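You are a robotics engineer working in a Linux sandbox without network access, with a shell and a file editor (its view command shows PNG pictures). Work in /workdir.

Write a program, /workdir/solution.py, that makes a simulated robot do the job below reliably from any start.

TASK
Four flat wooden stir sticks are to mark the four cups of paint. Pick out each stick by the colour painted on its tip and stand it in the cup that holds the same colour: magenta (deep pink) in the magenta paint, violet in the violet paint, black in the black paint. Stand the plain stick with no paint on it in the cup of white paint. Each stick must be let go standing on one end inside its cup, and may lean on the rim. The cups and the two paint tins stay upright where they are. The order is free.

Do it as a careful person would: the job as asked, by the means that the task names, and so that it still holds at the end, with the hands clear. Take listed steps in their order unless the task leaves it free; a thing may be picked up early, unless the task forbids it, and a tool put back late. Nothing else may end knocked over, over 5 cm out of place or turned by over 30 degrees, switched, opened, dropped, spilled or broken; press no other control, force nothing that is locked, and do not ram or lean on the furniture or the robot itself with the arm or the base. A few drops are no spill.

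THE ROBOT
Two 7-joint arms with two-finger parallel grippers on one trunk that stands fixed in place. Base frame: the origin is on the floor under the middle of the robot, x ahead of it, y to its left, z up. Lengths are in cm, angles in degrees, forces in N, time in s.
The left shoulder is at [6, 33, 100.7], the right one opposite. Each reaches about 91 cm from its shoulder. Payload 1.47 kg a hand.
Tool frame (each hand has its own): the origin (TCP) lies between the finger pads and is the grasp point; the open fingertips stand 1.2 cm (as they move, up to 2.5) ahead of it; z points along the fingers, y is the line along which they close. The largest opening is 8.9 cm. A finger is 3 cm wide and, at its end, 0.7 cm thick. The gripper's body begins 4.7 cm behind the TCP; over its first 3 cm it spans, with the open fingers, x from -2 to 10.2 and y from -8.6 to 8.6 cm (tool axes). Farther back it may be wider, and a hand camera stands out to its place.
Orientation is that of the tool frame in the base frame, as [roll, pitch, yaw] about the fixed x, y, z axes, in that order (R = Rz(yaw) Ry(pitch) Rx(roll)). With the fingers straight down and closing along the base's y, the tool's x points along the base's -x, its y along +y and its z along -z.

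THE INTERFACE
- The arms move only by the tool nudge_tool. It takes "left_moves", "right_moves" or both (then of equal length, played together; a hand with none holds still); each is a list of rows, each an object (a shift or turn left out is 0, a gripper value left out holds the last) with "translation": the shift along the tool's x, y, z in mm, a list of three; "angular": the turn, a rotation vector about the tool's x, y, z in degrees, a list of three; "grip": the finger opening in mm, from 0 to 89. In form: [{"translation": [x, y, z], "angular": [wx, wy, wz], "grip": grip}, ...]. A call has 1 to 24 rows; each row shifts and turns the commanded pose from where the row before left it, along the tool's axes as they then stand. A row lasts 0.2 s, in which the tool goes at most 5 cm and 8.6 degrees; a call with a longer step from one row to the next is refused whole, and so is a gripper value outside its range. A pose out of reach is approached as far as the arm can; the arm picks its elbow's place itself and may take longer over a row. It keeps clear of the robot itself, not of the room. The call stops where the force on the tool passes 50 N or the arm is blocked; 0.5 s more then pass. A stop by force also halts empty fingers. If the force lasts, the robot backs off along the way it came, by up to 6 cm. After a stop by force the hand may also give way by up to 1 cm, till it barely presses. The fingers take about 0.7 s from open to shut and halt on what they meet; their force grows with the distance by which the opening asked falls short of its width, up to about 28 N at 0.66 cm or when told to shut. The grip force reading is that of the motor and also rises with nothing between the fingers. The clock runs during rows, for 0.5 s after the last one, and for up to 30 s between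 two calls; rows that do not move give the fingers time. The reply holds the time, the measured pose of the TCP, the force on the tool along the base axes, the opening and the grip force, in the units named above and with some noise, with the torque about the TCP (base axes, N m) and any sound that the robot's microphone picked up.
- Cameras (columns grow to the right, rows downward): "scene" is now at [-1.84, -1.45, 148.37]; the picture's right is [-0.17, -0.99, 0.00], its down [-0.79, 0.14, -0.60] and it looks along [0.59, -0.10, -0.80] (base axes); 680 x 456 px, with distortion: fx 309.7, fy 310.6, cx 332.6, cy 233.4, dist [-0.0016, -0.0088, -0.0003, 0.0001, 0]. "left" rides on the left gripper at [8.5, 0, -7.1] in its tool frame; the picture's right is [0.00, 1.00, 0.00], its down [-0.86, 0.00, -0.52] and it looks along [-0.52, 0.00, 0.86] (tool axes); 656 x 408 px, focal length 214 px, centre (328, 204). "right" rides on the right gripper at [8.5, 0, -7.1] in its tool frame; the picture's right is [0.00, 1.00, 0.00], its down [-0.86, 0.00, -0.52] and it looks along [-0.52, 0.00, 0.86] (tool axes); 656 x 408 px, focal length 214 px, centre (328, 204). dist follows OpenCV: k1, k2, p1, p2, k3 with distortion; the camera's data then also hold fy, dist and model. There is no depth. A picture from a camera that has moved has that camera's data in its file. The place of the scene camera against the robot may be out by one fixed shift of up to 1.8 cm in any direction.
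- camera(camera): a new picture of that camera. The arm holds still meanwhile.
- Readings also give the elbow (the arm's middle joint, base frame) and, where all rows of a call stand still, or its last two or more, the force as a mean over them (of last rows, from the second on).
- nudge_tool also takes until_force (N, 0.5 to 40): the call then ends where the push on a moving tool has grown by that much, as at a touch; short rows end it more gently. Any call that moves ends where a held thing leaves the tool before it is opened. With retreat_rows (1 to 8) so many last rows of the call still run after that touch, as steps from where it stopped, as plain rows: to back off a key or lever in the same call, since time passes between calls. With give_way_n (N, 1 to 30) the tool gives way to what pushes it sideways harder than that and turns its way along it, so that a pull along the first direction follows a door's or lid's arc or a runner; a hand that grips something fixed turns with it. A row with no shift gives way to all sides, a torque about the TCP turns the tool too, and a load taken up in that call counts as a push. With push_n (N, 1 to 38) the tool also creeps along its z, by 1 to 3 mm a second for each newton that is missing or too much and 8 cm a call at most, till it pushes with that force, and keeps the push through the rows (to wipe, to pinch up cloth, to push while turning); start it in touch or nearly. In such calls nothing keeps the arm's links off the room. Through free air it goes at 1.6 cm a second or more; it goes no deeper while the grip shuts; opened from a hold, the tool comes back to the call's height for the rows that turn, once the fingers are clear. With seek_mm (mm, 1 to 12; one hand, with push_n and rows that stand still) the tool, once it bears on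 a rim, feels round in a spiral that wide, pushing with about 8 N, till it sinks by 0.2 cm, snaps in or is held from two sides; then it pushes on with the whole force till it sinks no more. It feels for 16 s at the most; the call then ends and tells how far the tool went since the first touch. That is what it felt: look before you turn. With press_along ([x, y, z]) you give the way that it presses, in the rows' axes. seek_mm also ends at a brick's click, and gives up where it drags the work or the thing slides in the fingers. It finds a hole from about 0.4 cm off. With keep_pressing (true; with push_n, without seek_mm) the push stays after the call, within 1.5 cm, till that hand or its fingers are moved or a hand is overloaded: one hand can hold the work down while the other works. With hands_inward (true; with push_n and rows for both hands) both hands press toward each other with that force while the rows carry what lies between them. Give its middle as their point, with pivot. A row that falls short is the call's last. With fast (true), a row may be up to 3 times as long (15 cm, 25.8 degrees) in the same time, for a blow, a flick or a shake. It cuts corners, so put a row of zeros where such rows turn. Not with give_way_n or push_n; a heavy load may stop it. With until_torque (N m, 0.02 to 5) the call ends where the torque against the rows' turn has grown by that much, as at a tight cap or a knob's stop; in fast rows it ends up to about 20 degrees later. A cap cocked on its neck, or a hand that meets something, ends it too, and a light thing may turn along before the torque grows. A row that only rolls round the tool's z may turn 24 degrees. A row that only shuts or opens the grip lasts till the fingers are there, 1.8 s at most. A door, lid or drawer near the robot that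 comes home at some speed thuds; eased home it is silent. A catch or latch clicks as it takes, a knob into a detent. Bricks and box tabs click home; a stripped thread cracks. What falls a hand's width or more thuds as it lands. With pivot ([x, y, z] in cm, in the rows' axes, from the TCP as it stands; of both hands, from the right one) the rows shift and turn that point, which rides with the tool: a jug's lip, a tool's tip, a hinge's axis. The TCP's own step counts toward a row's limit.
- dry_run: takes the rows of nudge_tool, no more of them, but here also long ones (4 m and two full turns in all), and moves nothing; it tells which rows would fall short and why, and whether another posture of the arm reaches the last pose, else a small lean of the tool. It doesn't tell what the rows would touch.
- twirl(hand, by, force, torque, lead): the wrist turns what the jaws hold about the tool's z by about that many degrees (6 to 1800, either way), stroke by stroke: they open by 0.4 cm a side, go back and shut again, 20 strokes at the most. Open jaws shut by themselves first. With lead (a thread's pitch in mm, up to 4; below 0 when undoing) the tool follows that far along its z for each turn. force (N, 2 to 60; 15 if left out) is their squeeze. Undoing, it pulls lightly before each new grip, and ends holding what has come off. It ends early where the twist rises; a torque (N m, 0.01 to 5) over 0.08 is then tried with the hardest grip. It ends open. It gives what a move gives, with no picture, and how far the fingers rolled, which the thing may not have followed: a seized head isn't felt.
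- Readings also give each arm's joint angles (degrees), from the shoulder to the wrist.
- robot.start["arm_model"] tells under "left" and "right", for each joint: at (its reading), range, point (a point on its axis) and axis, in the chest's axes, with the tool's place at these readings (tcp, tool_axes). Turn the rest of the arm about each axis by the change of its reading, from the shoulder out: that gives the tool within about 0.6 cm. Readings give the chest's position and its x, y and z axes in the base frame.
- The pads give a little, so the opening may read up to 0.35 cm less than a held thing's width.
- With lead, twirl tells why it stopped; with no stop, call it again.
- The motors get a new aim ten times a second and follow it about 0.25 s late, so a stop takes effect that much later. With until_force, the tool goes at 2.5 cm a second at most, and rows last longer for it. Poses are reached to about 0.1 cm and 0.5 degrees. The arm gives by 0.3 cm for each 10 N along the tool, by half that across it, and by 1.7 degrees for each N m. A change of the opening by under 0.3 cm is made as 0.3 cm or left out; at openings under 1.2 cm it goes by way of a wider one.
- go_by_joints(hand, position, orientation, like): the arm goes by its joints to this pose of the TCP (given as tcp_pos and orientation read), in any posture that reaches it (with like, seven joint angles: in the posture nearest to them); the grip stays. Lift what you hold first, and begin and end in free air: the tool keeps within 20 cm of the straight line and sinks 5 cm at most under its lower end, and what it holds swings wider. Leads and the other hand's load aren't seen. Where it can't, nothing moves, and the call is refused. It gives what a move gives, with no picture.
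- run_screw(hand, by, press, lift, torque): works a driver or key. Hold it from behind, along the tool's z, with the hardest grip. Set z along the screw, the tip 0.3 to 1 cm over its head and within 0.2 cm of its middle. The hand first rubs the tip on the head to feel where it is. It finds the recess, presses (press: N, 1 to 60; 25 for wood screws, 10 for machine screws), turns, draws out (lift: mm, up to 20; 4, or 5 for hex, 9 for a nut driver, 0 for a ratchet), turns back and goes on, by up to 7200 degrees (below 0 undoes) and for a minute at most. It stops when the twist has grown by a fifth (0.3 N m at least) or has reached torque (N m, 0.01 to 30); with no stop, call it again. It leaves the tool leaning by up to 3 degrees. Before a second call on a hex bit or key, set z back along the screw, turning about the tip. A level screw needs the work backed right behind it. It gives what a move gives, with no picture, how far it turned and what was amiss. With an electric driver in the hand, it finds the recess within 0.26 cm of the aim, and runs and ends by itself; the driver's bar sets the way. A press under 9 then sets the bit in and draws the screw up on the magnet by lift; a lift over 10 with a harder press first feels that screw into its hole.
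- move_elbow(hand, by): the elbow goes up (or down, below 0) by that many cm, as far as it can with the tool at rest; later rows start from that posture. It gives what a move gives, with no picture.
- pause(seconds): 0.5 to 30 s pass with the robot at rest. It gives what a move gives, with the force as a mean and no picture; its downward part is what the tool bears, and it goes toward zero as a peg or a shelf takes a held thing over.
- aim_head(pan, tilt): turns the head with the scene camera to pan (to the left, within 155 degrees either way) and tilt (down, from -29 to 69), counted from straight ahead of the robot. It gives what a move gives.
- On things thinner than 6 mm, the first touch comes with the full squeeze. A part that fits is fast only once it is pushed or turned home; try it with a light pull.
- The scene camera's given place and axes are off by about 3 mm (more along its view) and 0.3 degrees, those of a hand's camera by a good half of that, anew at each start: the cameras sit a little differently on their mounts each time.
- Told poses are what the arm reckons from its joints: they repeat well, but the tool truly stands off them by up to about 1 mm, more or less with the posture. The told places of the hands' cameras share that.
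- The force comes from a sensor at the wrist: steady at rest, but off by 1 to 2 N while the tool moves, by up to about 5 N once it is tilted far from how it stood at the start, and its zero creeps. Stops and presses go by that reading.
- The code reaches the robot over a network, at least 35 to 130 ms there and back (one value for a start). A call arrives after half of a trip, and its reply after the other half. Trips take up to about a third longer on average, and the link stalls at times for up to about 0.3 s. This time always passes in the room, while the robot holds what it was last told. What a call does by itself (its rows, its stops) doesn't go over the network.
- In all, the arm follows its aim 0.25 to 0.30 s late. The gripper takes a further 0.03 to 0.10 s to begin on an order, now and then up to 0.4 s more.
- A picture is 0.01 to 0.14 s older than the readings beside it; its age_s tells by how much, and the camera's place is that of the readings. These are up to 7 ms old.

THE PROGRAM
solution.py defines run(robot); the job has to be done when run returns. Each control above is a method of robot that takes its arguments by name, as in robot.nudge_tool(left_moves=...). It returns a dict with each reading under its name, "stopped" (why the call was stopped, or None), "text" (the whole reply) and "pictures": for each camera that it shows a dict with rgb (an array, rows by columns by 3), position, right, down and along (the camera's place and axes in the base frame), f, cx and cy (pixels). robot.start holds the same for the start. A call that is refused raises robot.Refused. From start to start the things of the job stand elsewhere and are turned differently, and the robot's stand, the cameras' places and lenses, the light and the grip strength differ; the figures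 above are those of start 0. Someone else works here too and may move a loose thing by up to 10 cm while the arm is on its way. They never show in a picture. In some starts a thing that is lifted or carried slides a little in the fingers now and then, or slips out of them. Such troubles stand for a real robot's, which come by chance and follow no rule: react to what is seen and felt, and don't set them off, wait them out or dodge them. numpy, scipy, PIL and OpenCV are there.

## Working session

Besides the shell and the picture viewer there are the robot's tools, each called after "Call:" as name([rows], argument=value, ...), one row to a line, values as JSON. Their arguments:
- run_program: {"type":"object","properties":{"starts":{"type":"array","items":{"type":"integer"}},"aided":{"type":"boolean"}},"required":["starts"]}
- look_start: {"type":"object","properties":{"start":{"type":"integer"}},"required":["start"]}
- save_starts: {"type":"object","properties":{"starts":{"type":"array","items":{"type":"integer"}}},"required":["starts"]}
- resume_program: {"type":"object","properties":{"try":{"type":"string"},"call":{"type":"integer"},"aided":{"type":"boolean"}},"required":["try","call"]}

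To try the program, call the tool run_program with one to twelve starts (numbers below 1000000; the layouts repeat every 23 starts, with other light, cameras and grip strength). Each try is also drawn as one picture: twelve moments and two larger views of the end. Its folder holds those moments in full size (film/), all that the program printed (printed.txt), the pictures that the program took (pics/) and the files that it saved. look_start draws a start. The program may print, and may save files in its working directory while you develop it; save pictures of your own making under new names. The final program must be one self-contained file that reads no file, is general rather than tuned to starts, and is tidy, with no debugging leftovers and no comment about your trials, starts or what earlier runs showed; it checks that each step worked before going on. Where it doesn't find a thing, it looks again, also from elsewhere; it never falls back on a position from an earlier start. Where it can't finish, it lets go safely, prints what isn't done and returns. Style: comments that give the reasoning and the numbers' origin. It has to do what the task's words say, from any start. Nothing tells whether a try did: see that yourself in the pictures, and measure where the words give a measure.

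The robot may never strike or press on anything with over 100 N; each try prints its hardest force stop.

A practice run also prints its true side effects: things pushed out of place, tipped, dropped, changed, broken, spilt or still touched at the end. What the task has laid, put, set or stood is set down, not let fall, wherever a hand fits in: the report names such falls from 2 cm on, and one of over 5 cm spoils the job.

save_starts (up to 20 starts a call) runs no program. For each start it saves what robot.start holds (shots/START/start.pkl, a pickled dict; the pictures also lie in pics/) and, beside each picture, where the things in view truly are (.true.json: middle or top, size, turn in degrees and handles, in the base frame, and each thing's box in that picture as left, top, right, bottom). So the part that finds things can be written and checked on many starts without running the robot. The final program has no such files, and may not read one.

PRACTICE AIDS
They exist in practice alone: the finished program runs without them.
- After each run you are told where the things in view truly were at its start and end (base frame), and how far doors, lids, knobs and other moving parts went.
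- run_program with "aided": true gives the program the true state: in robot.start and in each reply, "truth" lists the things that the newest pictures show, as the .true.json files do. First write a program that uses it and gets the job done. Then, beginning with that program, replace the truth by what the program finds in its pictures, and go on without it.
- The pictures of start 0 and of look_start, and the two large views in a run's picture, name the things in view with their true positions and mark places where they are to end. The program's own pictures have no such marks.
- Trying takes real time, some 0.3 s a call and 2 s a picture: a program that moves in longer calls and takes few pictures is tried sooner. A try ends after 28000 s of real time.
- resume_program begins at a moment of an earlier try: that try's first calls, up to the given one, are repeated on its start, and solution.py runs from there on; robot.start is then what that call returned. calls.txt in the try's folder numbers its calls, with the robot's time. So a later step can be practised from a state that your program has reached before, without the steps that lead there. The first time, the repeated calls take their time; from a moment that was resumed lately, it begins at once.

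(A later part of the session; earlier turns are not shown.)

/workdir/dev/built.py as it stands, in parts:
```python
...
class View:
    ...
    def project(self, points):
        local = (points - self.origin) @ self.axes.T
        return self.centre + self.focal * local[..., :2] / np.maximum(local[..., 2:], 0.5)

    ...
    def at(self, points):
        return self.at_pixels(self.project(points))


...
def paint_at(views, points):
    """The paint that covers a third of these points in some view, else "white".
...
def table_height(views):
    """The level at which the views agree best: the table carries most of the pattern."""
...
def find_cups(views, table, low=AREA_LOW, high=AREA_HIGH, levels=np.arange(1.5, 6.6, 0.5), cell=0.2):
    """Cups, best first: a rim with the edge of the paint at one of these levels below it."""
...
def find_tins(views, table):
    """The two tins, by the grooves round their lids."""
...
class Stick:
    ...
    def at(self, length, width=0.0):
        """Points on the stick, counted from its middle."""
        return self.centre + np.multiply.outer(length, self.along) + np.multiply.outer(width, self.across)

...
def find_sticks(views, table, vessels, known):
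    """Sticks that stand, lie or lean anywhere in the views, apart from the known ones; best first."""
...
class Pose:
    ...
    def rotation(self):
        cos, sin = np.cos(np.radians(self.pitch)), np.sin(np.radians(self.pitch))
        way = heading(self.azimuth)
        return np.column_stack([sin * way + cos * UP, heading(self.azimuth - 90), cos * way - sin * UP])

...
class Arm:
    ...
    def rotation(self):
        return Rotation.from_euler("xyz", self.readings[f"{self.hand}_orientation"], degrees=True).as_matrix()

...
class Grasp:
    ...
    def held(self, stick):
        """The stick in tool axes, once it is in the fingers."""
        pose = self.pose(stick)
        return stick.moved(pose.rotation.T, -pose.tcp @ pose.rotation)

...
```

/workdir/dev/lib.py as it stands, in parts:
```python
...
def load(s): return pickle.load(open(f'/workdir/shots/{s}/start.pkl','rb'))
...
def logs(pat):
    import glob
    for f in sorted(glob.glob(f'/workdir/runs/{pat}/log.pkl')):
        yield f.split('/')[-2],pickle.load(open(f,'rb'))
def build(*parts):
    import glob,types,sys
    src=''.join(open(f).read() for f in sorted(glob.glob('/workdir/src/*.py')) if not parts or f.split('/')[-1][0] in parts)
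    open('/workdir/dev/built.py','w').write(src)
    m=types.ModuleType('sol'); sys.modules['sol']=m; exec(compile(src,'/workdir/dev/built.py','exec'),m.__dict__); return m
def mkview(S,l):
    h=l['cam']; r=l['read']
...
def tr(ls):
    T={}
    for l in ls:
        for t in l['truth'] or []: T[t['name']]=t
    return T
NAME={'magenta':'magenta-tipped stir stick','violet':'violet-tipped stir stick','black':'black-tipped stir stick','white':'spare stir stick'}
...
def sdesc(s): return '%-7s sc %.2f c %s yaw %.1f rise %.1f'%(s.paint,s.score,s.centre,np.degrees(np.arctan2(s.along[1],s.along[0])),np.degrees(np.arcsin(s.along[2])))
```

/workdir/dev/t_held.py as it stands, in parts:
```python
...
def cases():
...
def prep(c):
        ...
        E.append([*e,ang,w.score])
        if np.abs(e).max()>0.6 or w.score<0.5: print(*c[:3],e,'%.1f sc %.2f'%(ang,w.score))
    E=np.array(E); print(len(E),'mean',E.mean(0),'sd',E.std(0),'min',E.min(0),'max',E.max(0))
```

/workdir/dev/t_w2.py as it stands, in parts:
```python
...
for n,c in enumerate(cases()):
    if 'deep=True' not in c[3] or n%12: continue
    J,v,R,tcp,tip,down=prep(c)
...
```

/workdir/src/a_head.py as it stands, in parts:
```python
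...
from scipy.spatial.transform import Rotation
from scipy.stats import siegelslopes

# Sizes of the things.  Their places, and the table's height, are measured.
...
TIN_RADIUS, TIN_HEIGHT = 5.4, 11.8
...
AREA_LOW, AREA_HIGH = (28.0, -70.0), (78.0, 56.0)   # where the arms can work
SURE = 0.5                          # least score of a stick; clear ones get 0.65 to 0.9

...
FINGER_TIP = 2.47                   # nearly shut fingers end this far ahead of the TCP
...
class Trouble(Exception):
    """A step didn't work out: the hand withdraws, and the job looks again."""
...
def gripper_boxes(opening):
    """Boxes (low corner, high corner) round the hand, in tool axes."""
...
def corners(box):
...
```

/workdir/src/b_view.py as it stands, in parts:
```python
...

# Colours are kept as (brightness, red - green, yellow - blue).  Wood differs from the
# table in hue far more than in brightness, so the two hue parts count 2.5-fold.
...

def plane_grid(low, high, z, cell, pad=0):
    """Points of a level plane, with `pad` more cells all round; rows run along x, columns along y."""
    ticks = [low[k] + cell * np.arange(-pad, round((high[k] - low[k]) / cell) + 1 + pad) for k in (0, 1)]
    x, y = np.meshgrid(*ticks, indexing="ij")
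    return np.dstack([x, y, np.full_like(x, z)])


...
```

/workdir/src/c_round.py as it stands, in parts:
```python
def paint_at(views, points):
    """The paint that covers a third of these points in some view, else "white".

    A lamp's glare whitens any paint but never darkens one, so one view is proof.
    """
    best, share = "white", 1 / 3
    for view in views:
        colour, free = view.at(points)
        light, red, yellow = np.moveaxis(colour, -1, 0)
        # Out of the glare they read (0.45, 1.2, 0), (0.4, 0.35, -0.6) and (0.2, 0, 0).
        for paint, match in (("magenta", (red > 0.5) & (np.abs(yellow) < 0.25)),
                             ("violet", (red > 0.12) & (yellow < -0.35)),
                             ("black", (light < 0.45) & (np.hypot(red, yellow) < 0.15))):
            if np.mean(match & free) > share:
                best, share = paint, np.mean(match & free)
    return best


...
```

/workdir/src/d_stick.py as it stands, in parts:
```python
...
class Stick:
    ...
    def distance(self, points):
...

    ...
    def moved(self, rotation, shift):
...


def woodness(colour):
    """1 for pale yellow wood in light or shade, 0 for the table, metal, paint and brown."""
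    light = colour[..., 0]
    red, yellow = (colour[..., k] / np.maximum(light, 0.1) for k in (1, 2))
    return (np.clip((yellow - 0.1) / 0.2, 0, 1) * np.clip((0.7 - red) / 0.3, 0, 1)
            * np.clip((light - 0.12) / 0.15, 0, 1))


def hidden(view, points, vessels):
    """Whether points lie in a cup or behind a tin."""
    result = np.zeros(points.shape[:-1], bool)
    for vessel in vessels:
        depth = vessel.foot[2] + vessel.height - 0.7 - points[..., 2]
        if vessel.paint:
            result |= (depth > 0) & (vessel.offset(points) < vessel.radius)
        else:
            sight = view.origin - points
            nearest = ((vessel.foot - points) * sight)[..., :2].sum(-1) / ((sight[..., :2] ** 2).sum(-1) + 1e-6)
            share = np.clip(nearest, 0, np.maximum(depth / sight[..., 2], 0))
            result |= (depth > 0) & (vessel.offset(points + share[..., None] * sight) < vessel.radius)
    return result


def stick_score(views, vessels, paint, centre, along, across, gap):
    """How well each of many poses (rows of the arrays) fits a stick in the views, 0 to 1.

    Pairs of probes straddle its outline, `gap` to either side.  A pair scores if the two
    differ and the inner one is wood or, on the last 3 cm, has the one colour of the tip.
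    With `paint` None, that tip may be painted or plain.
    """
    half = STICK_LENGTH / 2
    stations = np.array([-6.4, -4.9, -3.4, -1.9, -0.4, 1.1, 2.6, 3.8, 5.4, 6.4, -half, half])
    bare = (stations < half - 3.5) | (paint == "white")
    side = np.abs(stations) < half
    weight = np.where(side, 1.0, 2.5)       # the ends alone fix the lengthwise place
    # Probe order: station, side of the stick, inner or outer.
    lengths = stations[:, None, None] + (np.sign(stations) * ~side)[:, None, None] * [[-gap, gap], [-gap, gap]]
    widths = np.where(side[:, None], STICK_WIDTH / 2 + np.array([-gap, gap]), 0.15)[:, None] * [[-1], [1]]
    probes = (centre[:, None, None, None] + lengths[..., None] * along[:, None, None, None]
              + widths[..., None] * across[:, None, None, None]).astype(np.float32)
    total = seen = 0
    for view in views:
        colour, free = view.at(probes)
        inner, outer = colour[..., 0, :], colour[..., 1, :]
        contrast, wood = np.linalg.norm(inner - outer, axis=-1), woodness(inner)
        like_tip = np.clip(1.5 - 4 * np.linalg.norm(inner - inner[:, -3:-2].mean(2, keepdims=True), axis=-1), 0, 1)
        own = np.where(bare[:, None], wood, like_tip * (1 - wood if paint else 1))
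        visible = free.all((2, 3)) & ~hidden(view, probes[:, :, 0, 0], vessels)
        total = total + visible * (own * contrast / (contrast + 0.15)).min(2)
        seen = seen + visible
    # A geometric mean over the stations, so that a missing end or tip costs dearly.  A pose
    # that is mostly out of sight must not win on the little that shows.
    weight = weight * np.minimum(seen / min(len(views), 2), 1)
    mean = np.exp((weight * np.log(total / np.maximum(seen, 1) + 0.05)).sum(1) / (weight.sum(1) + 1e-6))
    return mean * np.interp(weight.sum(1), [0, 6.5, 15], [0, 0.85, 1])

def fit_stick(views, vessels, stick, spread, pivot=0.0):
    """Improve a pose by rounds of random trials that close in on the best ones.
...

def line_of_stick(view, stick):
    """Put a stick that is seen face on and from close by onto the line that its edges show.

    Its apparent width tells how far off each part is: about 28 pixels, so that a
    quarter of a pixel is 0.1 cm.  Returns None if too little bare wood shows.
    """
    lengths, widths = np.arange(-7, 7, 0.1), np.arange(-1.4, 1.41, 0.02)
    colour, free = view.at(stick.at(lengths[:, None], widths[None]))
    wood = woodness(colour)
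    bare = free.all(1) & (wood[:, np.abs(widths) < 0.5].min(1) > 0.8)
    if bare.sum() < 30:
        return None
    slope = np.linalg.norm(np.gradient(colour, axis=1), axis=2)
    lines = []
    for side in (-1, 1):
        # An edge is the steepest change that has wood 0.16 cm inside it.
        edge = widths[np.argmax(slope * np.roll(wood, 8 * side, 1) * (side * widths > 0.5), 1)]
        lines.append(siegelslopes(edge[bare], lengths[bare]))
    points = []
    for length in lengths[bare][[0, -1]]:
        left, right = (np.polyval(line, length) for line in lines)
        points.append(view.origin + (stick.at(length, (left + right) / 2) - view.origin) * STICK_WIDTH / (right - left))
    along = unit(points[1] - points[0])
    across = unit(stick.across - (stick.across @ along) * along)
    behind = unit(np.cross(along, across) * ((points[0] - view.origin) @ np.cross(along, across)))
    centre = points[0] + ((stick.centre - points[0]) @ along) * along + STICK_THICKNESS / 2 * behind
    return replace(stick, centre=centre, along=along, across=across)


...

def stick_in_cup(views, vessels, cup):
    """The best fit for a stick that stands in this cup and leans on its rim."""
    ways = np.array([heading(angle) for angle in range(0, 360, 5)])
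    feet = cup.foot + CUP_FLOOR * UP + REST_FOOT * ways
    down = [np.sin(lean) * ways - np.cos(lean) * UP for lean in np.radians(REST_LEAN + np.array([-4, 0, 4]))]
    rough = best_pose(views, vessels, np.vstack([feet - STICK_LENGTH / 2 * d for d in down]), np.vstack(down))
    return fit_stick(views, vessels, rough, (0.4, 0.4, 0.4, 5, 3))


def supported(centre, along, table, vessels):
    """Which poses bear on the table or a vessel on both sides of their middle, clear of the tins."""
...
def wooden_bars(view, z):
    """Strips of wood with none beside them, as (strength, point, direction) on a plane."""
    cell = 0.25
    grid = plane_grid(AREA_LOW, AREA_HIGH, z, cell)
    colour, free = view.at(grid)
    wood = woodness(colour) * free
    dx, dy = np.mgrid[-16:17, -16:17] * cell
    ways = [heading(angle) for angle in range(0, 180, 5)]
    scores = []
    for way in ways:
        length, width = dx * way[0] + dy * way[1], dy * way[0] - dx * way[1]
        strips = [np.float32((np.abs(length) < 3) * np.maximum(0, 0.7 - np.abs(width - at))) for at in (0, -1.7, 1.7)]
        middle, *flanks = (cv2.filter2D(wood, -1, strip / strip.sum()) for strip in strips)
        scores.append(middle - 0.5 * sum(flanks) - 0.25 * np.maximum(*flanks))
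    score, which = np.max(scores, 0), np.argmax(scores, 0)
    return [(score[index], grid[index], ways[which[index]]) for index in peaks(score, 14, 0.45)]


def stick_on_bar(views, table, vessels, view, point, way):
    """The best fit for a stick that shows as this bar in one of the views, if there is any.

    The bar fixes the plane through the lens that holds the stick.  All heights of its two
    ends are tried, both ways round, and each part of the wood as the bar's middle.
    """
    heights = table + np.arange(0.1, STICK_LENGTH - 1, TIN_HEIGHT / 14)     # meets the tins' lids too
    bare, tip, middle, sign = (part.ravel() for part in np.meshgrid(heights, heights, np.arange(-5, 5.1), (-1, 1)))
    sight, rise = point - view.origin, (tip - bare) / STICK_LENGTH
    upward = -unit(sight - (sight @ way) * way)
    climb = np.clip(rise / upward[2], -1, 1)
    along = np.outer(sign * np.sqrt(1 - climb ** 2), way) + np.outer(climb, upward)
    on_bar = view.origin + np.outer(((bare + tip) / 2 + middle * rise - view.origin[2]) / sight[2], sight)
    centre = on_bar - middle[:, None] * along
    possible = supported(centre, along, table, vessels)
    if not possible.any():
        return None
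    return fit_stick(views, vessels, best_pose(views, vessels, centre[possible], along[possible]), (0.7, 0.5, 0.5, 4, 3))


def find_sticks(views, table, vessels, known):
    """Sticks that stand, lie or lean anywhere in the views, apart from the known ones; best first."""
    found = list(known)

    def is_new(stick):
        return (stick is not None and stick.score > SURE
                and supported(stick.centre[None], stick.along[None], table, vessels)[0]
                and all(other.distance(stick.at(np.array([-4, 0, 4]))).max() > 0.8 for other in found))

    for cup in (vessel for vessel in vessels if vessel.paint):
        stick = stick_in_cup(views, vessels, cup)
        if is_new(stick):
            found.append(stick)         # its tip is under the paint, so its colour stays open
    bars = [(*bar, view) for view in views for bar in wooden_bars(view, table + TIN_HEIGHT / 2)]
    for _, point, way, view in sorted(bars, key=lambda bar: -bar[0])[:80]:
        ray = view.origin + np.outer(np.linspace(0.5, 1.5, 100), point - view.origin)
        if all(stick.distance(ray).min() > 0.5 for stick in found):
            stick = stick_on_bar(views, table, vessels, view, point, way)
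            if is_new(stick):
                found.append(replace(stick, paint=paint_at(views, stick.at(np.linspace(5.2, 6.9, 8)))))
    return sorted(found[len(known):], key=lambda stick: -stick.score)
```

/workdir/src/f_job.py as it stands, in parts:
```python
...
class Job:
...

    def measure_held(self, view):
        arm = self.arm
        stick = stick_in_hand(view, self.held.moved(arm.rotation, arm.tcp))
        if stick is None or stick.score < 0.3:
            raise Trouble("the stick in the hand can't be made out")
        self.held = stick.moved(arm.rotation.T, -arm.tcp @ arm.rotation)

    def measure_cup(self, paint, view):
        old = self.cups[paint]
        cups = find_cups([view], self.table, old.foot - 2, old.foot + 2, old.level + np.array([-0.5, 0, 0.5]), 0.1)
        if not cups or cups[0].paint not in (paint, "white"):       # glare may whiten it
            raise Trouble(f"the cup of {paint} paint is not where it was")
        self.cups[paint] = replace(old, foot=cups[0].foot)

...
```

View /workdir/dev/m1.png

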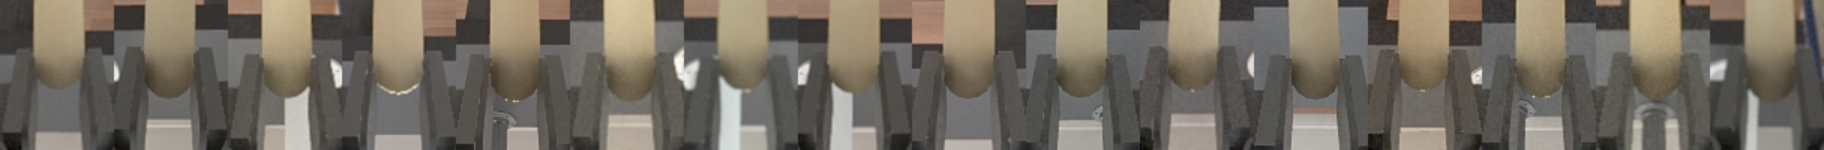

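```bash
cd /workdir; python - <<'E'
import sys; sys.path.insert(0,'dev')
from lib import *
S=build()
L=pickle.load(open('runs/010_start2/log.pkl','rb'))
ims=[]
for i in (2,3,10,15,16):
    l=L[i]; v=mkview(S,l); u,w=v.project(np.array([49.8,-32.5,87.9])).astype(int)
    im=np.pad(l['pic']['rgb'],((100,100),(100,100),(0,0)))[w+20:w+180,u+30:u+170]; ims.append(im)
    for nm,c in (('violet',[49.6,-30.5,87.9]),('white',[49.9,-34.5,87.9])):
        col,fr=v.at(np.array(c)+np.outer([-6.4,-3.4,-0.4,2.6,6],[1,0,0]))
        print(i,nm,' | '.join('%.2f %.2f %.2f'%(a,b/max(a,.1),d/max(a,.1)) for a,b,d in col))
cv2.imwrite('dev/m1.png',cv2.resize(np.hstack(ims)[:,:,::-1],None,fx=2,fy=2))
E
```

```text
2 violet 1.01 0.10 0.43 | 1.01 0.09 0.43 | 1.03 0.11 0.43 | 1.02 0.11 0.47 | 0.64 0.35 -0.83
2 white 1.06 0.03 0.29 | 1.07 0.05 0.29 | 1.07 0.03 0.26 | 1.08 0.03 0.26 | 1.06 0.05 0.32
3 violet 1.01 0.04 0.43 | 1.00 0.06 0.47 | 1.00 0.06 0.49 | 1.01 0.04 0.46 | 0.73 0.27 -0.59
3 white 1.04 -0.03 0.35 | 1.04 -0.06 0.34 | 1.06 -0.08 0.28 | 1.07 -0.08 0.22 | 1.05 -0.07 0.30
10 violet 0.98 -0.04 0.28 | 0.97 -0.05 0.30 | 0.97 -0.05 0.31 | 0.96 -0.04 0.40 | 0.49 0.82 -1.39
10 white 1.00 -0.04 0.14 | 1.00 -0.05 0.11 | 1.00 -0.04 0.12 | 0.99 -0.04 0.17 | 0.98 -0.04 0.23
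15 violet 0.32 0.01 -0.02 | 0.89 0.06 0.37 | 1.02 0.11 0.48 | 1.00 0.14 0.53 | 0.52 0.72 -1.26
15 white 1.06 0.02 0.31 | 1.07 -0.00 0.28 | 1.06 0.00 0.31 | 1.06 -0.01 0.33 | 1.05 0.03 0.35
16 violet 0.85 0.30 0.63 | 1.00 0.17 0.53 | 1.00 0.19 0.59 | 0.99 0.18 0.64 | 0.45 1.07 -1.60
16 white 0.83 0.24 0.55 | 1.03 0.11 0.43 | 1.05 0.07 0.39 | 1.06 0.08 0.40 | 1.05 0.09 0.42
```

View /workdir/dev/m1.png

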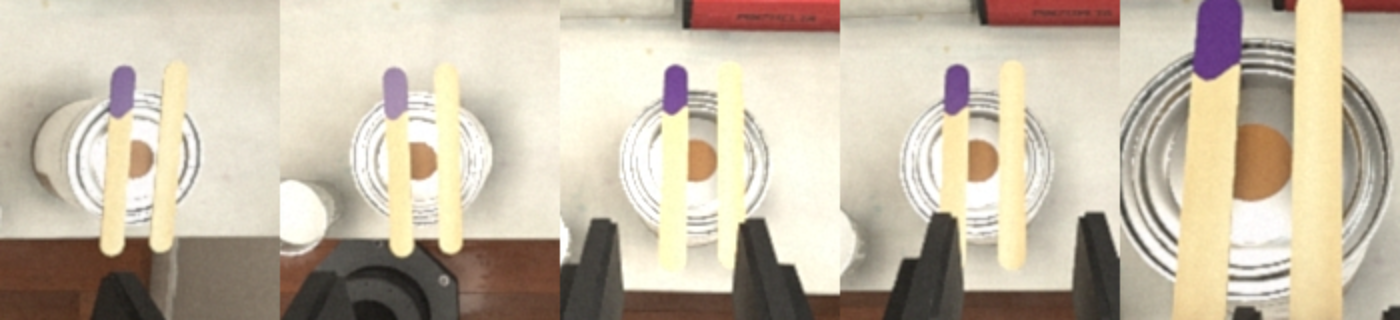

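```bash
cd /workdir; cp -r src /tmp/src_v1; python - <<'E'
p='src/b_view.py'; s=open(p).read()
old=s[s.index("# Colours are kept as"):s.index("def plane_grid(")]
new='''# Colours are kept as (brightness, red - green, yellow - blue).  Things differ from the
# table in hue far more than in brightness, so the two hue parts count 2.5-fold.
HUE_GAIN = 2.5
OPPONENT = np.array([[1 / 3, 1 / 3, 1 / 3], [HUE_GAIN, -HUE_GAIN, 0],
                     [HUE_GAIN / 2, HUE_GAIN / 2, -HUE_GAIN]], np.float32)


def ramp(values, low, high):
    return np.clip((values - low) / (high - low), 0, 1)


class View:
    """A hand camera's picture, as layers that can be sampled at points of the room.

    colour: scaled so that the pale table top reads (1, 0, 0).
    tint:   the same, but hardly changed by shade or overexposure.
    wood:   1 for bare wood, 0 for the table, metal, paint and the brown floor.
    """

    def __init__(self, picture, tcp, rotation, opening):
        self.origin = np.array(picture["position"], float)
        self.axes = np.array([picture["right"], picture["down"], picture["along"]], float)
        self.focal = float(picture["f"])
        self.centre = np.array([picture["cx"], picture["cy"]], float) - 0.5   # OpenCV's pixel middles
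        rgb = picture["rgb"].astype(np.float32)

        # The hand's own fingers and palm hide the lower middle of the picture.
        free = np.ones(rgb.shape[:2], np.float32)
        for box in gripper_boxes(opening)[3:]:
            ahead = np.maximum(corners(box), (-np.inf, -np.inf, -6.5))      # the rest is behind the lens
            pixels = self.project(tcp + ahead @ rotation.T)
            cv2.fillConvexPoly(free, cv2.convexHull(np.round(pixels).astype(np.int32)), 0.0)
        self.free = cv2.erode(free, np.ones((5, 5)), borderValue=0)

        # The table is the largest pale, colourless thing in any of these views.
        pixels = rgb[::3, ::3][self.free[::3, ::3] > 0]
        brightness = pixels.mean(1)
        pale = (np.ptp(pixels, axis=1) < 0.25 * pixels.max(1)) & (brightness >= np.percentile(brightness, 60))
        white = np.median(pixels[pale] if pale.any() else pixels, axis=0)
        balanced = np.minimum(rgb / white, 255 / white.max())               # burnt-out patches stay white
        self.colour = cv2.GaussianBlur(balanced @ OPPONENT.T, (0, 0), 0.6)

        # Where red and green run into the sensor's limit, less than half of the hue is left.
        burnt = ramp(cv2.GaussianBlur(rgb[..., :2].mean(2), (0, 0), 0.6), 235, 252)
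        light = self.colour[..., 0] + 0.08                                  # keeps grain in the dark small
        red, yellow = (self.colour[..., k] * (1 + 1.5 * burnt) / light for k in (1, 2))
        self.tint = np.dstack([np.log(light) / 2, red, yellow])
        # Wood's tint is (0.4, 0.8) in red and yellow, and a third of that in glare.
        self.wood = ramp(yellow, 0.1, 0.28) * ramp(red - np.maximum(yellow, 0.6), 0, -0.25) * ramp(light, 0.15, 0.25)

    def project(self, points):
        local = (points - self.origin) @ self.axes.T
        return self.centre + self.focal * local[..., :2] / np.maximum(local[..., 2:], 0.5)

    def at(self, points, *layers):
        """These layers' values at the points, and whether the view is free there."""
        pixels = np.clip(self.project(points), -9, 9999).reshape(-1, 2).astype(np.float32)
        rows = np.concatenate([pixels, np.zeros((-len(pixels) % 1024, 2), np.float32)]).reshape(-1, 1024, 2)
        *values, free = (cv2.remap(layer, rows, None, cv2.INTER_LINEAR).reshape(-1, *layer.shape[2:])[:len(pixels)]
                         .reshape(*points.shape[:-1], *layer.shape[2:]) for layer in (*layers, self.free))
        return *values, free > 0.99


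'''
s=s.replace(old,new)
s=s.replace("view.at(points)","view.at(points, view.colour)").replace("view.at(grid)","view.at(grid, view.colour)")
open(p,'w').write(s)
p='src/c_round.py'; s=open(p).read(); s=s.replace("view.at(grid)","view.at(grid, view.colour)"); open(p,'w').write(s)
p='src/a_head.py'; s=open(p).read(); s=s.replace("from scipy.stats import siegelslopes\n",""); open(p,'w').write(s)
p='src/d_stick.py'; s=open(p).read()
s=s.replace(s[s.index("def woodness("):s.index("def hidden(")],"")
s=s.replace(s[s.index("def line_of_stick("):s.index("def stick_in_cup(")],"")
old=s[s.index("        colour, free = view.at(probes)"):s.index("        visible = free.all")]
new='''        tint, wood, free = view.at(probes, view.tint, view.wood)
        inner, outer, wood = tint[..., 0, :], tint[..., 1, :], wood[..., 0]
        contrast = np.linalg.norm(inner - outer, axis=-1)
        like_tip = ramp(np.linalg.norm(inner - inner[:, -3:-2].mean(2, keepdims=True), axis=-1), 0.7, 0.25)
        own = np.where(bare[:, None], wood, like_tip * (1 - wood if paint else 1))
'''
s=s.replace(old,new)
s=s.replace('''    colour, free = view.at(grid)
    wood = woodness(colour) * free
''','''    wood = np.multiply(*view.at(grid, view.wood))
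''')
open(p,'w').write(s)
p='src/f_job.py'; s=open(p).read()
old=s[s.index("    def measure_held("):s.index("    def measure_cup(")]
new='''    def measure_held(self, view):
        """Refit the stick in the hand: it may have slid, or drooped about the pinch."""
        arm = self.arm
        stick = self.held.moved(arm.rotation, arm.tcp)
        pinch = (np.array([0, 0, FINGER_TIP]) - self.held.centre) @ self.held.along
        near, far = (fit_stick([view], [], stick, spread, pinch) for spread in ((0.5, 0.1, 0.15, 1, 3), (1.5, 0.15, 0.5, 2, 12)))
        fit = far if far.score > near.score + 0.05 else near
        if fit.score < SURE:
            raise Trouble("the stick in the hand can't be made out")
        self.held = fit.moved(arm.rotation.T, -arm.tcp @ arm.rotation)

'''
s=s.replace(old,new); open(p,'w').write(s)
E
sed -i 's/w.score<0.5/w.score<0.6/' dev/t_held.py; time python dev/t_held.py | tail -40
```

```text
009_start0 19 white [-0.39 -0.04 -0.64] 3.9 sc 0.81
010_start4 20 white [-0.19  0.28 -0.72] 3.8 sc 0.81
010_start4 21 white [-0.18  0.25 -0.84] 4.9 sc 0.80
010_start4 28 white [-0.13  0.31 -0.87] 5.1 sc 0.70
010_start4 29 white [ 0.02  0.32 -0.68] 3.6 sc 0.74
010_start7 39 black [-0.38 -0.14 -0.25] 0.5 sc 0.53
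184 mean [-0.04  0.04 -0.05 -0.2   0.8 ] sd [0.17 0.16 0.24 1.15 0.06] min [-0.41 -0.35 -0.87 -2.67  0.53] max [0.55 0.38 0.44 5.08 0.89]
real	0m20.122s
user	0m19.986s
sys	0m0.280s
```

```bash
cd /workdir; cat > dev/t_held2.py <<'E'
import sys; sys.path.insert(0,'/workdir/dev')
from t_held import *
from dataclasses import replace
rng=np.random.default_rng(1)
for name,ds,dn,dt in (('along+1.2',1.2,0,0),('along-1.2',-1.2,0,0),('tilt+10',0,0,10),('tilt-10',0,0,-10),('n+.6',0,.6,0),('n-.6',0,-.6,0),('tilt+20',0,0,20)):
    E=[];bad=0
    for c in cases()[::5]:
        if 'deep=True' not in c[3]: continue
        J,v,R,tcp,tip,down=prep(c); h=J.held
        pin=(np.array([0,0,2.47])-h.centre)@h.along; r=Rot.from_rotvec([0,np.radians(dt),0]); al=r.apply(h.along)
        J.held=replace(h,centre=h.at(pin)-pin*al+ds*al*np.sign(al[2])+dn*np.cross(h.along,h.across),along=al)
        try: J.measure_held(v)
        except S.Trouble: bad+=1; continue
        w=J.held.moved(R,tcp); d=w.along*np.sign(-w.along[2]); e=w.centre+7.5*d-tip
        E.append([*e,np.degrees(np.arcsin(-d[2]))-c[5]['tilt'],w.score])
    E=np.array(E); print(name,len(E),bad,'mean',E.mean(0),'sd',E.std(0),'absmax',np.abs(E).max(0))
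E
python dev/t_held2.py &
cat > dev/t_reg.py <<'E'
import sys,time; sys.path.insert(0,'/workdir/dev')
from lib import *
S=build()
def sets(pat,first):
    for run,L in logs(pat):
        idx=[i for i,l in enumerate(L) if l['tag']=='survey' and l['cam']!='scene']
        groups=[idx[k:k+4] for k in range(0,len(idx)-3,4)]
        for g in (groups[:1] if first else groups[1:][::3][:2]): yield run,g,[L[i] for i in g]
first=sys.argv[2]=='first'
for run,g,ls in sets(sys.argv[1],first):
    t0=time.time(); T=tr(ls); V=[mkview(S,l) for l in ls]; tb=S.table_height(V)
    tins=S.find_tins(V,tb); cups=S.find_cups(V,tb)
    o=f'{run[2:]} {g[0]} tb {tb:.1f} tins '+' '.join('%.1f'%min(np.linalg.norm(t.foot[:2]-T[n]['centre'][:2]) for n in T if ' tin' in n) for t in tins)+' cups '
    o+=' '.join('%s%.1f'%(c.paint[0],np.linalg.norm(c.foot[:2]-T[f'cup of {c.paint} paint']['centre'][:2])) for c in cups)+' | '
    for s in S.find_sticks(V,tb,tins+cups,[]):
        e,p=min((np.linalg.norm(s.centre-T[n]['centre']),p) for p,n in NAME.items() if n in T)
        o+=('%s/%s %.2f e%.1f; '%(p[0],(s.paint or '-')[0],s.score,e) if e<2 else 'FALSE %s %.2f %s; '%(s.paint,s.score,s.centre.round(0)))
    print(o,'%.0fs'%(time.time()-t0),flush=True)
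E
python dev/t_reg.py '0[01][90]_*' first; wait
```

```text
along+1.2 34 0 mean [-0.07  0.   -0.13 -0.15  0.77] sd [0.16 0.17 0.19 0.83 0.06] absmax [0.38 0.35 0.48 1.89 0.86]
along-1.2 34 0 mean [-0.04 -0.01 -0.04 -0.65  0.77] sd [0.15 0.16 0.17 0.89 0.06] absmax [0.3  0.34 0.37 2.3  0.86]
tilt+10 34 0 mean [ 0.05 -0.03 -0.01 -1.13  0.75] sd [0.41 0.15 0.39 2.29 0.07] absmax [ 2.23  0.29  1.96 13.44  0.86]
tilt-10 34 0 mean [-0.07 -0.01 -0.12  0.03  0.76] sd [0.2  0.16 0.2  1.09 0.07] absmax [0.82 0.39 0.54 3.82 0.86]
n+.6 34 0 mean [-0.14  0.03 -0.09  1.99  0.77] sd [0.2  0.18 0.2  0.94 0.07] absmax [0.82 0.42 0.45 5.11 0.86]
n-.6 34 0 mean [-0.04 -0.01 -0.08 -2.42  0.83] sd [0.14 0.18 0.17 0.78 0.06] absmax [0.33 0.32 0.34 3.87 0.9 ]
tilt+20 34 0 mean [-0.02 -0.04 -0.09 -1.13  0.76] sd [0.15 0.14 0.17 0.98 0.06] absmax [0.28 0.31 0.35 3.37 0.86]Traceback (most recent call last):
  File "/workdir/dev/t_reg.py", line 12, in <module>
    tins=S.find_tins(V,tb); cups=S.find_cups(V,tb)
                                 ~~~~~~~~~~~^^^^^^
  File "/workdir/dev/built.py", line 273, in find_cups
    paint = paint_at(views, plane_grid(foot - 1.6, foot + 1.6, table + level, 0.3))
  File "/workdir/dev/built.py", line 170, in paint_at
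    colour, free = view.at(points)
    ^^^^^^^^^^^^
ValueError: not enough values to unpack (expected 2, got 1)
```

```bash
cd /workdir; sed -i 's/view.at(points)$/view.at(points, view.colour)/' src/c_round.py; grep -n "view.at(" src/*.py; (python dev/t_reg.py '00[569]_*' first > /tmp/r1.txt; python dev/t_reg.py '010_start[1-4]*' later >> /tmp/r1.txt) & python dev/t_reg.py '010_*' first; wait; cat /tmp/r1.txt
```

```text
src/c_round.py:8:        colour, free = view.at(points, view.colour)
src/c_round.py:25:            colour, free = view.at(grid, view.colour)
src/c_round.py:70:    colour, free = view.at(grid, view.colour)
src/d_stick.py:74:        tint, wood, free = view.at(probes, view.tint, view.wood)
src/d_stick.py:149:    wood = np.multiply(*view.at(grid, view.wood))
0_start1 0 tb 75.8 tins 0.7 0.5 cups m0.1 w0.3 v0.3 b0.2 | m/m 0.84 e0.3; b/b 0.83 e0.4; w/w 0.79 e0.5; v/v 0.77 e0.5; FALSE white 0.58 [ 79. -45.  76.];  11s
0_start10 0 tb 76.0 tins 0.2 0.1 cups m0.1 w0.2 v0.2 b0.1 | w/w 0.86 e0.5; b/b 0.83 e0.4; m/m 0.80 e0.3; v/v 0.79 e0.7;  9s
0_start11 0 tb 76.6 tins 0.4 0.0 cups m0.3 w0.2 b0.3 v0.0 | b/b 0.85 e0.3; w/w 0.83 e0.2; v/v 0.83 e0.2; m/m 0.80 e0.3; FALSE white 0.66 [ 79. -49.  76.]; FALSE white 0.54 [ 84. -41.  77.];  10s
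0_start2 0 tb 76.2 tins 0.2 0.2 cups b0.2 w0.1 m0.0 v0.3 | b/b 0.84 e0.2; m/m 0.81 e0.4; w/w 0.80 e0.2; v/v 0.77 e0.4; FALSE white 0.65 [ 79. -44.  76.];  10s
0_start25 0 tb 76.2 tins 0.2 0.4 cups m0.0 b0.2 v0.2 w0.2 | b/b 0.83 e0.3; v/v 0.80 e0.5; w/w 0.77 e0.3; m/m 0.72 e0.4; FALSE white 0.57 [ 79. -44.  77.];  10s
0_start3 0 tb 76.2 tins 0.0 0.6 cups w0.3 v0.4 b0.1 m0.3 | w/w 0.87 e0.4; b/b 0.84 e0.2; m/m 0.84 e0.3; v/v 0.81 e0.3;  8s
0_start4 0 tb 76.4 tins 0.8 0.2 cups w0.4 m0.3 v0.2 b0.1 | b/b 0.83 e0.1; v/v 0.82 e0.5; w/w 0.81 e0.4; m/m 0.80 e0.2; FALSE white 0.62 [ 84. -41.  77.]; FALSE white 0.61 [ 79. -49.  77.];  10s
0_start5 0 tb 76.4 tins 0.4 0.2 cups m0.2 b0.1 w0.3 v0.1 | b/b 0.82 e0.2; v/v 0.81 e0.5; w/w 0.80 e0.5; FALSE white 0.55 [48. 17. 88.];  10s
0_start6 0 tb 76.2 tins 0.4 0.3 cups w0.1 m0.2 b0.2 v0.3 | v/v 0.82 e0.4; b/b 0.80 e0.2; w/w 0.80 e0.3; m/m 0.78 e0.1; FALSE white 0.66 [ 84. -42.  76.]; FALSE white 0.56 [ 79. -49.  76.];  10s
0_start7 0 tb 76.2 tins 0.2 0.1 cups w0.1 b0.2 m0.4 v0.1 | b/b 0.84 e0.3; m/m 0.82 e0.4; v/v 0.79 e0.5; w/w 0.78 e0.2; FALSE white 0.55 [ 74. -54.  77.];  10s
0_start8 0 tb 76.2 tins 0.3 0.0 cups w0.1 b0.2 v0.1 m0.3 | b/b 0.83 e0.2; v/v 0.81 e0.5; m/m 0.81 e0.3; w/w 0.79 e0.3; FALSE white 0.63 [ 79. -44.  76.];  10s
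0_start9 0 tb 75.8 tins 0.3 0.4 cups m0.3 w0.1 b0.2 v0.4 | b/b 0.83 e0.6; v/v 0.82 e0.6; w/w 0.82 e0.3; m/m 0.80 e0.6;  9s
5_start25 0 tb 76.2 tins 0.3 0.4 cups m0.0 b0.3 v0.2 w0.2 | m/m 0.84 e0.6; b/b 0.83 e0.3; v/v 0.79 e0.6; w/w 0.77 e0.3; FALSE white 0.56 [ 79. -44.  76.];  10s
6_start0 0 tb 76.2 tins 0.1 0.2 cups w0.1 v0.1 b0.1 m0.1 | m/m 0.83 e0.4; w/w 0.83 e0.2; b/b 0.81 e0.2; v/v 0.71 e0.3;  8s
6_start1 0 tb 76.0 tins 0.5 0.5 cups m0.1 v0.2 w0.3 b0.2 | b/b 0.84 e0.4; m/m 0.82 e0.3; w/w 0.81 e0.4; v/v 0.77 e0.5; FALSE white 0.56 [ 79. -44.  77.];  11s
6_start3 0 tb 76.2 tins 0.4 0.0 cups w0.3 v0.2 b0.1 m0.2 | w/w 0.87 e0.4; v/v 0.85 e0.3; b/b 0.82 e0.3; m/m 0.80 e0.2;  8s
6_start4 0 tb 76.4 tins 1.0 0.2 cups w0.4 m0.2 v0.2 b0.1 | b/b 0.83 e0.1; v/v 0.82 e0.5; w/w 0.80 e0.4; m/m 0.79 e0.2; FALSE white 0.68 [ 84. -41.  77.]; FALSE white 0.58 [ 79. -49.  77.];  10s
6_start5 0 tb 76.4 tins 0.4 0.2 cups w0.3 m0.2 b0.1 v0.2 | v/v 0.82 e0.5; b/b 0.82 e0.2; m/m 0.81 e0.2; w/w 0.79 e0.5;  10s
6_start6 0 tb 76.0 tins 0.4 0.2 cups w0.1 m0.0 v0.2 b0.2 | w/w 0.82 e0.2; b/b 0.81 e0.1; m/m 0.79 e0.1; v/v 0.77 e0.4; FALSE white 0.53 [ 78. -49.  77.];  10s
9_start0 0 tb 76.2 tins 0.1 0.2 cups w0.1 v0.1 b0.1 m0.1 | w/w 0.83 e0.2; m/m 0.82 e0.3; b/b 0.80 e0.2; v/v 0.79 e0.3;  8s
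0_start1 32 tb 75.8 tins 0.3 0.2 cups w0.3 m0.1 v0.3 b0.4 | b/b 0.82 e0.2; w/- 0.71 e0.5; v/- 0.71 e0.2; m/- 0.71 e0.4; FALSE white 0.55 [ 79. -44.  77.];  10s
0_start10 32 tb 75.8 tins 0.4 0.1 cups w0.2 b0.1 m0.1 v0.3 | m/m 0.81 e0.3; v/v 0.78 e0.3; b/- 0.72 e0.2; w/- 0.71 e0.4;  8s
0_start10 72 tb 75.8 tins 0.7 0.2 cups w0.2 m0.2 w15.5 b0.1 | m/- 0.72 e0.4; b/- 0.71 e0.2; v/- 0.71 e0.3; w/- 0.71 e0.3;  8s
0_start11 13 tb 76.6 tins 0.2 0.0 cups m0.2 b0.3 w0.2 v0.1 | b/b 0.85 e0.3; w/w 0.80 e0.1; m/m 0.78 e0.3; v/v 0.77 e0.4; FALSE white 0.64 [ 79. -49.  76.]; FALSE white 0.62 [ 84. -41.  77.];  10s
0_start11 34 tb 76.6 tins 0.4 0.2 cups b0.3 w0.2 m0.2 v0.1 | m/m 0.85 e0.4; b/b 0.84 e0.3; w/w 0.81 e0.1; v/v 0.74 e0.4;  11s
0_start2 6 tb 76.4 tins 0.1 0.1 cups b0.2 w0.1 m0.0 v0.1 | b/b 0.82 e0.1; m/m 0.81 e0.4; w/w 0.75 e0.3; v/v 0.74 e0.3; FALSE white 0.59 [ 79. -44.  77.];  11s
0_start2 61 tb 76.2 tins 0.2 0.1 cups b0.2 w0.1 w46.3 v0.3 | m/m 0.83 e0.4; v/v 0.81 e0.4; b/- 0.74 e0.3; w/- 0.70 e0.3; FALSE white 0.62 [ 79. -44.  76.];  10s
0_start25 32 tb 76.0 tins 0.4 0.1 cups w0.4 b0.1 m0.0 v0.2 | b/- 0.74 e0.2; m/- 0.72 e0.2; v/- 0.72 e0.3; w/- 0.68 e0.2; FALSE white 0.57 [ 79. -44.  76.];  9s
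0_start3 32 tb 76.0 tins 0.3 0.0 cups w0.3 v0.4 b0.1 m0.0 | m/m 0.81 e0.3; w/- 0.72 e0.3; v/- 0.72 e0.4; b/- 0.70 e0.5;  8s
0_start3 65 tb 76.0 tins 0.3 0.0 cups w0.5 v0.2 b0.1 m0.1 | v/- 0.72 e0.4; w/- 0.71 e0.3; b/- 0.70 e0.4; m/- 0.69 e0.5;  8s
0_start4 24 tb 76.4 tins 0.4 0.0 cups w0.4 m0.2 b0.1 | m/m 0.81 e0.2; b/b 0.79 e0.3; FALSE white 0.64 [ 79. -48.  76.]; FALSE white 0.62 [ 84. -41.  77.];  12s
0_start4 90 tb 76.2 tins 0.3 0.2 cups w0.3 m0.2 b0.2 v0.1 | b/b 0.80 e0.2; v/v 0.79 e0.2; m/- 0.75 e0.2; w/- 0.73 e0.4; FALSE white 0.64 [ 84. -41.  77.]; FALSE white 0.59 [ 79. -49.  77.];  10s
```

```bash
cd /workdir; python - <<'E'
import sys; sys.path.insert(0,'dev')
from lib import *
S=build()
L=pickle.load(open('runs/010_start5/log.pkl','rb'))
V=[mkview(S,l) for l in L[:4]]; tb=76.4; ves=S.find_tins(V,tb)+S.find_cups(V,tb)
c=np.array([51.7,17.7,87.9])
for p in (None,'magenta','white'):
    for dx in (0,-3.5):
        print(p,dx,sdesc(S.fit_stick(V,ves,S.Stick(c+[dx,0,0],np.array([1.,0,0]),np.array([0,1.,0]),p),(.4,.4,.4,3,3))))
ims=[]
for l,v in zip(L[:3],V):
    u,w=v.project(c).astype(int); 
    for im in (l['pic']['rgb'],np.repeat((v.wood*v.free*255).astype(np.uint8)[...,None],3,2)):
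        ims.append(np.pad(im,((100,100),(100,100),(0,0)))[w+20:w+180,u+40:u+160])
    col,wd,fr=v.at(c+np.outer([-6.4,-3.4,2.6,3.8,5.4,6.4,7.1,7.9],[1,0,0]),v.tint,v.wood); print(' | '.join('%.2f %.2f %.2f w%.1f'%(*a,b) for a,b in zip(col,wd)))
cv2.imwrite('dev/m1.png',cv2.resize(np.hstack(ims)[:,:,::-1],None,fx=2,fy=2))
E
```

```text
None 0 None    sc 0.81 c [51.61 17.56 88.03] yaw -0.3 rise 0.3
None -3.5 None    sc 0.36 c [48.   17.56 87.96] yaw -0.8 rise -1.0
magenta 0 magenta sc 0.81 c [51.61 17.56 88.03] yaw -0.3 rise 0.3
magenta -3.5 magenta sc 0.22 c [48.24 17.51 87.87] yaw -0.7 rise -3.9
white 0 white   sc 0.37 c [51.79 17.51 87.76] yaw 0.2 rise -3.9
white -3.5 white   sc 0.36 c [47.89 17.59 88.  ] yaw -0.6 rise 0.0
-0.02 0.28 0.64 w1.0 | 0.00 0.26 0.59 w1.0 | 0.02 0.21 0.56 w1.0 | -0.26 1.52 0.30 w0.0 | -0.25 1.87 0.08 w0.0 | -0.25 1.88 0.07 w0.0 | -0.26 1.86 0.08 w0.0 | 0.03 0.04 -0.00 w0.0
0.03 0.22 0.57 w1.0 | 0.03 0.21 0.52 w1.0 | 0.05 0.16 0.48 w1.0 | -0.20 1.24 0.19 w0.0 | -0.19 1.48 0.06 w0.0 | -0.20 1.53 0.07 w0.0 | -0.21 1.55 0.08 w0.0 | 0.02 0.03 0.02 w0.0
0.02 0.26 0.59 w1.0 | 0.02 0.23 0.57 w1.0 | 0.03 0.22 0.56 w1.0 | -0.32 1.90 0.35 w0.0 | -0.28 2.30 0.05 w0.0 | -0.28 2.27 0.04 w0.0 | -0.28 2.26 0.06 w0.0 | 0.07 0.04 -0.03 w0.0
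```

View /workdir/dev/m1.png

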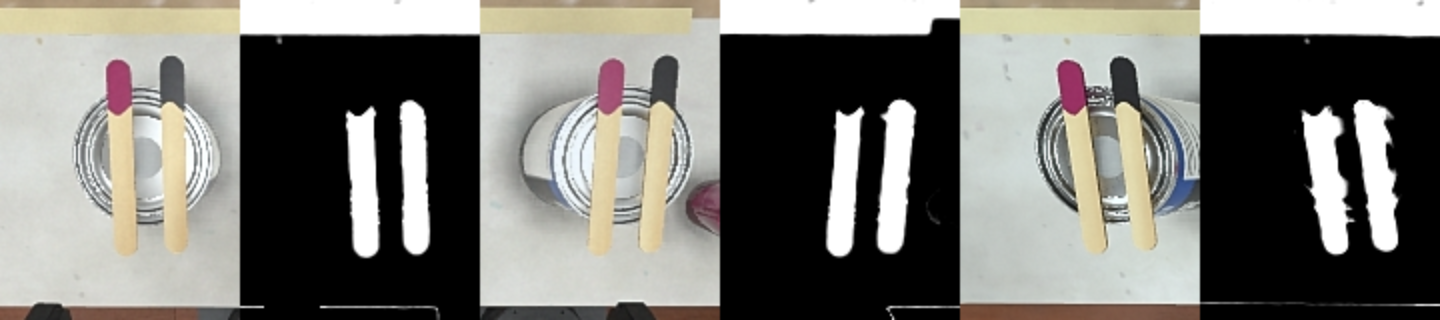

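```bash
cd /workdir; python - <<'E'
p='src/d_stick.py'; s=open(p).read()
s=s.replace('''    stations = np.array([-6.4, -4.9, -3.4, -1.9, -0.4, 1.1, 2.6, 3.8, 5.4, 6.4, -half, half])
    bare = (stations < half - 3.5) | (paint == "white")
''','''    # The ends are rounded, and the paint reaches 3 to 4.3 cm up from the tip.
    stations = np.array([*np.linspace(-6.4, 2.9, 8), 5.2, 6.4, -half, half])
    bare = (stations < 4) | (paint == "white")
''').replace("or, on the last 3 cm, has the one colour of the tip.","or, at the tip, has the tip's one colour.")
s=s.replace("np.arange(-5, 5.1), (-1, 1))","np.arange(-5, 5.1, 0.5), (-1, 1))")
old=s[s.index("def find_sticks("):]
new='''def find_sticks(views, table, vessels, known):
    """Sticks that stand, lie or lean anywhere in the views, apart from the known ones; best first."""
    # A standing stick's tip is under the paint, so its colour stays open.
    fits = [stick_in_cup(views, vessels, cup) for cup in vessels if cup.paint]
    bars = [(*bar, view) for view in views for bar in wooden_bars(view, table + TIN_HEIGHT / 2)]
    for _, point, way, view in sorted(bars, key=lambda bar: -bar[0])[:80]:
        ray = view.origin + np.outer(np.linspace(0.5, 1.5, 100), point - view.origin)
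        explained = [*known, *(stick for stick in fits if stick.score > CLEAR)]
        if all(stick.distance(ray).min() > 0.5 for stick in explained):
            if stick := stick_on_bar(views, table, vessels, view, point, way):
                fits.append(replace(stick, paint=paint_at(views, stick.at(np.linspace(5.2, 6.9, 8)))))
    found = []
    for stick in sorted(fits, key=lambda stick: -stick.score):
        middle = stick.at(np.array([-3, 0, 3]))
        if (stick.score > SURE and supported(stick.centre[None], stick.along[None], table, vessels)[0]
                and all(np.median(other.distance(middle)) > 0.8 for other in (*known, *found))):
            found.append(stick)
    return found


'''
s=s.replace(old,new); open(p,'w').write(s)
p='src/a_head.py'; s=open(p).read()
s=s.replace("SURE = 0.5                          # least score of a stick; clear ones get 0.65 to 0.9","SURE, CLEAR = 0.5, 0.69             # least score of a stick; score of one in plain view (up to 0.9)")
open(p,'w').write(s)
E
cat > dev/t_lost.py <<'E'
import sys,time; sys.path.insert(0,'/workdir/dev')
from lib import *
S=build()
for run,L in logs('007_*'):
    ls=[l for l in L if l['tag']=='survey'][:4]; V=[mkview(S,l) for l in ls]; tb=S.table_height(V); ves=S.find_tins(V,tb)+S.find_cups(V,tb)
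    idx=[i for i,l in enumerate(L) if l['tag']=='lost']
    for k in range(0,len(idx),3):
        ls=[L[i] for i in idx[k:k+3]]; T=tr(ls); V=[mkview(S,l) for l in ls]; o=''; seen=set()
        for s in S.find_sticks(V,tb,ves,[]):
            e,p=min((np.linalg.norm(s.centre-T[n]['centre']),p) for p,n in NAME.items() if n in T)
            if e<2: seen.add(p)
            if e>=2: o+='FALSE %s %.2f %s; '%(s.paint,s.score,s.centre.round(0))
            elif abs(T[NAME[p]]['centre'][2]-87.9)>0.1 or s.score<0.7: o+='%s/%s %.2f e%.1f z%.0f t%d; '%(p[0],(s.paint or '-')[0],s.score,e,s.centre[2],T[NAME[p]]['tilt'])
        print(run[4:],idx[k],o,'MISSED',[(p,T[n]['centre'],T[n]['tilt']) for p,n in NAME.items() if n in T and p not in seen and abs(T[n]['centre'][2]-87.9)>0.1],flush=True)
E
python dev/t_lost.py > /tmp/r1.txt & python dev/t_reg.py '010_*' first | cut -d'|' -f2; wait; cat /tmp/r1.txt
```

```text
 m/m 0.88 e0.4; b/b 0.84 e0.4; v/v 0.81 e0.6; w/w 0.79 e0.4; FALSE white 0.65 [ 79. -45.  76.];  13s
 v/v 0.88 e0.5; w/w 0.86 e0.4; m/m 0.85 e0.3; b/b 0.83 e0.4;  10s
 m/m 0.88 e0.3; b/b 0.85 e0.3; v/v 0.84 e0.1; w/w 0.83 e0.1; FALSE white 0.71 [ 79. -49.  77.]; FALSE white 0.62 [ 84. -41.  77.];  11s
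 m/m 0.86 e0.2; b/b 0.84 e0.2; v/v 0.84 e0.2; w/w 0.81 e0.2; FALSE white 0.70 [ 79. -44.  76.];  12s
 m/m 0.87 e0.3; b/b 0.84 e0.3; v/v 0.82 e0.4; w/w 0.78 e0.3; FALSE white 0.66 [ 79. -44.  76.];  12s
 m/m 0.89 e0.3; v/v 0.87 e0.3; w/w 0.87 e0.4; b/b 0.86 e0.3;  10s
 m/m 0.87 e0.2; b/b 0.84 e0.2; v/v 0.82 e0.5; w/w 0.80 e0.3; FALSE white 0.69 [ 79. -49.  77.]; FALSE white 0.63 [ 84. -41.  77.];  14s
 m/m 0.88 e0.2; v/v 0.83 e0.5; b/b 0.82 e0.2; w/w 0.80 e0.5;  12s
 m/m 0.84 e0.1; v/v 0.84 e0.2; b/b 0.82 e0.1; w/w 0.80 e0.3; FALSE white 0.68 [ 84. -41.  77.]; FALSE white 0.62 [ 79. -49.  76.];  12s
 m/m 0.89 e0.3; b/b 0.85 e0.3; v/v 0.81 e0.2; w/w 0.78 e0.2; FALSE white 0.62 [ 74. -54.  76.];  12s
 m/m 0.86 e0.3; v/v 0.84 e0.3; b/b 0.84 e0.2; w/w 0.79 e0.3; FALSE white 0.72 [ 79. -44.  76.];  11s
 m/m 0.86 e0.6; v/v 0.84 e0.4; b/b 0.83 e0.6; w/w 0.82 e0.4;  10s
start10 4 b/- 0.73 e0.4 z83 t44; w/w 0.68 e1.0 z88 t0;  MISSED []
start10 7 b/- 0.71 e0.6 z83 t44;  MISSED []
start10 13 v/v 0.83 e0.3 z76 t180; b/- 0.74 e0.5 z83 t44;  MISSED []
start10 19 v/v 0.85 e0.3 z76 t180; b/b 0.71 e0.4 z83 t44;  MISSED []
start7 4 b/b 0.81 e0.2 z76 t180;  MISSED []
start7 10 b/b 0.78 e0.2 z76 t180; m/m 0.68 e0.6 z83 t52;  MISSED []
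start7 13 v/v 0.77 e0.3 z76 t0; FALSE white 0.76 [48.  9. 76.]; m/m 0.65 e0.7 z82 t52;  MISSED [('black', [50.9, 8.8, 76.1], 180)]
start7 16 v/v 0.79 e0.3 z76 t0; FALSE magenta 0.76 [48.  9. 76.]; m/m 0.67 e0.7 z82 t52; m/w 0.66 e2.0 z84 t52; FALSE magenta 0.63 [44. 11. 81.]; FALSE white 0.57 [46. 20. 79.];  MISSED [('black', [50.9, 8.8, 76.1], 180), ('white', [60.6, -34.9, 78.6], 155)]
start8 4 b/b 0.68 e0.3 z76 t180; FALSE white 0.65 [53. 18. 77.];  MISSED []
start8 7 m/m 0.78 e0.2 z76 t180; FALSE white 0.63 [54. 18. 78.]; b/b 0.61 e0.1 z76 t180;  MISSED []
start8 10 v/v 0.85 e0.1 z76 t0; b/b 0.84 e0.4 z76 t180; m/m 0.84 e0.5 z76 t180; FALSE white 0.69 [ 78. -44.  77.];  MISSED []
start8 16 v/v 0.86 e0.6 z76 t0; b/b 0.76 e0.7 z76 t180; FALSE white 0.71 [ 78. -44.  77.]; FALSE white 0.60 [48. 14. 80.];  MISSED [('magenta', [48.7, 20.6, 76.1], 180)]
start9 4 b/b 0.77 e0.1 z76 t180;  MISSED []
start9 10 b/b 0.73 e0.3 z76 t180; m/- 0.71 e0.3 z83 t52;  MISSED []
start9 13 b/b 0.83 e0.6 z76 t180; v/v 0.82 e0.4 z76 t0; m/m 0.67 e1.5 z83 t52; m/- 0.60 e1.0 z83 t52;  MISSED []
start9 19 v/v 0.82 e0.5 z76 t0; b/b 0.80 e0.7 z76 t180; FALSE white 0.61 [57.  4. 83.];  MISSED [('magenta', [57.0, 6.6, 82.3], 52)]
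```

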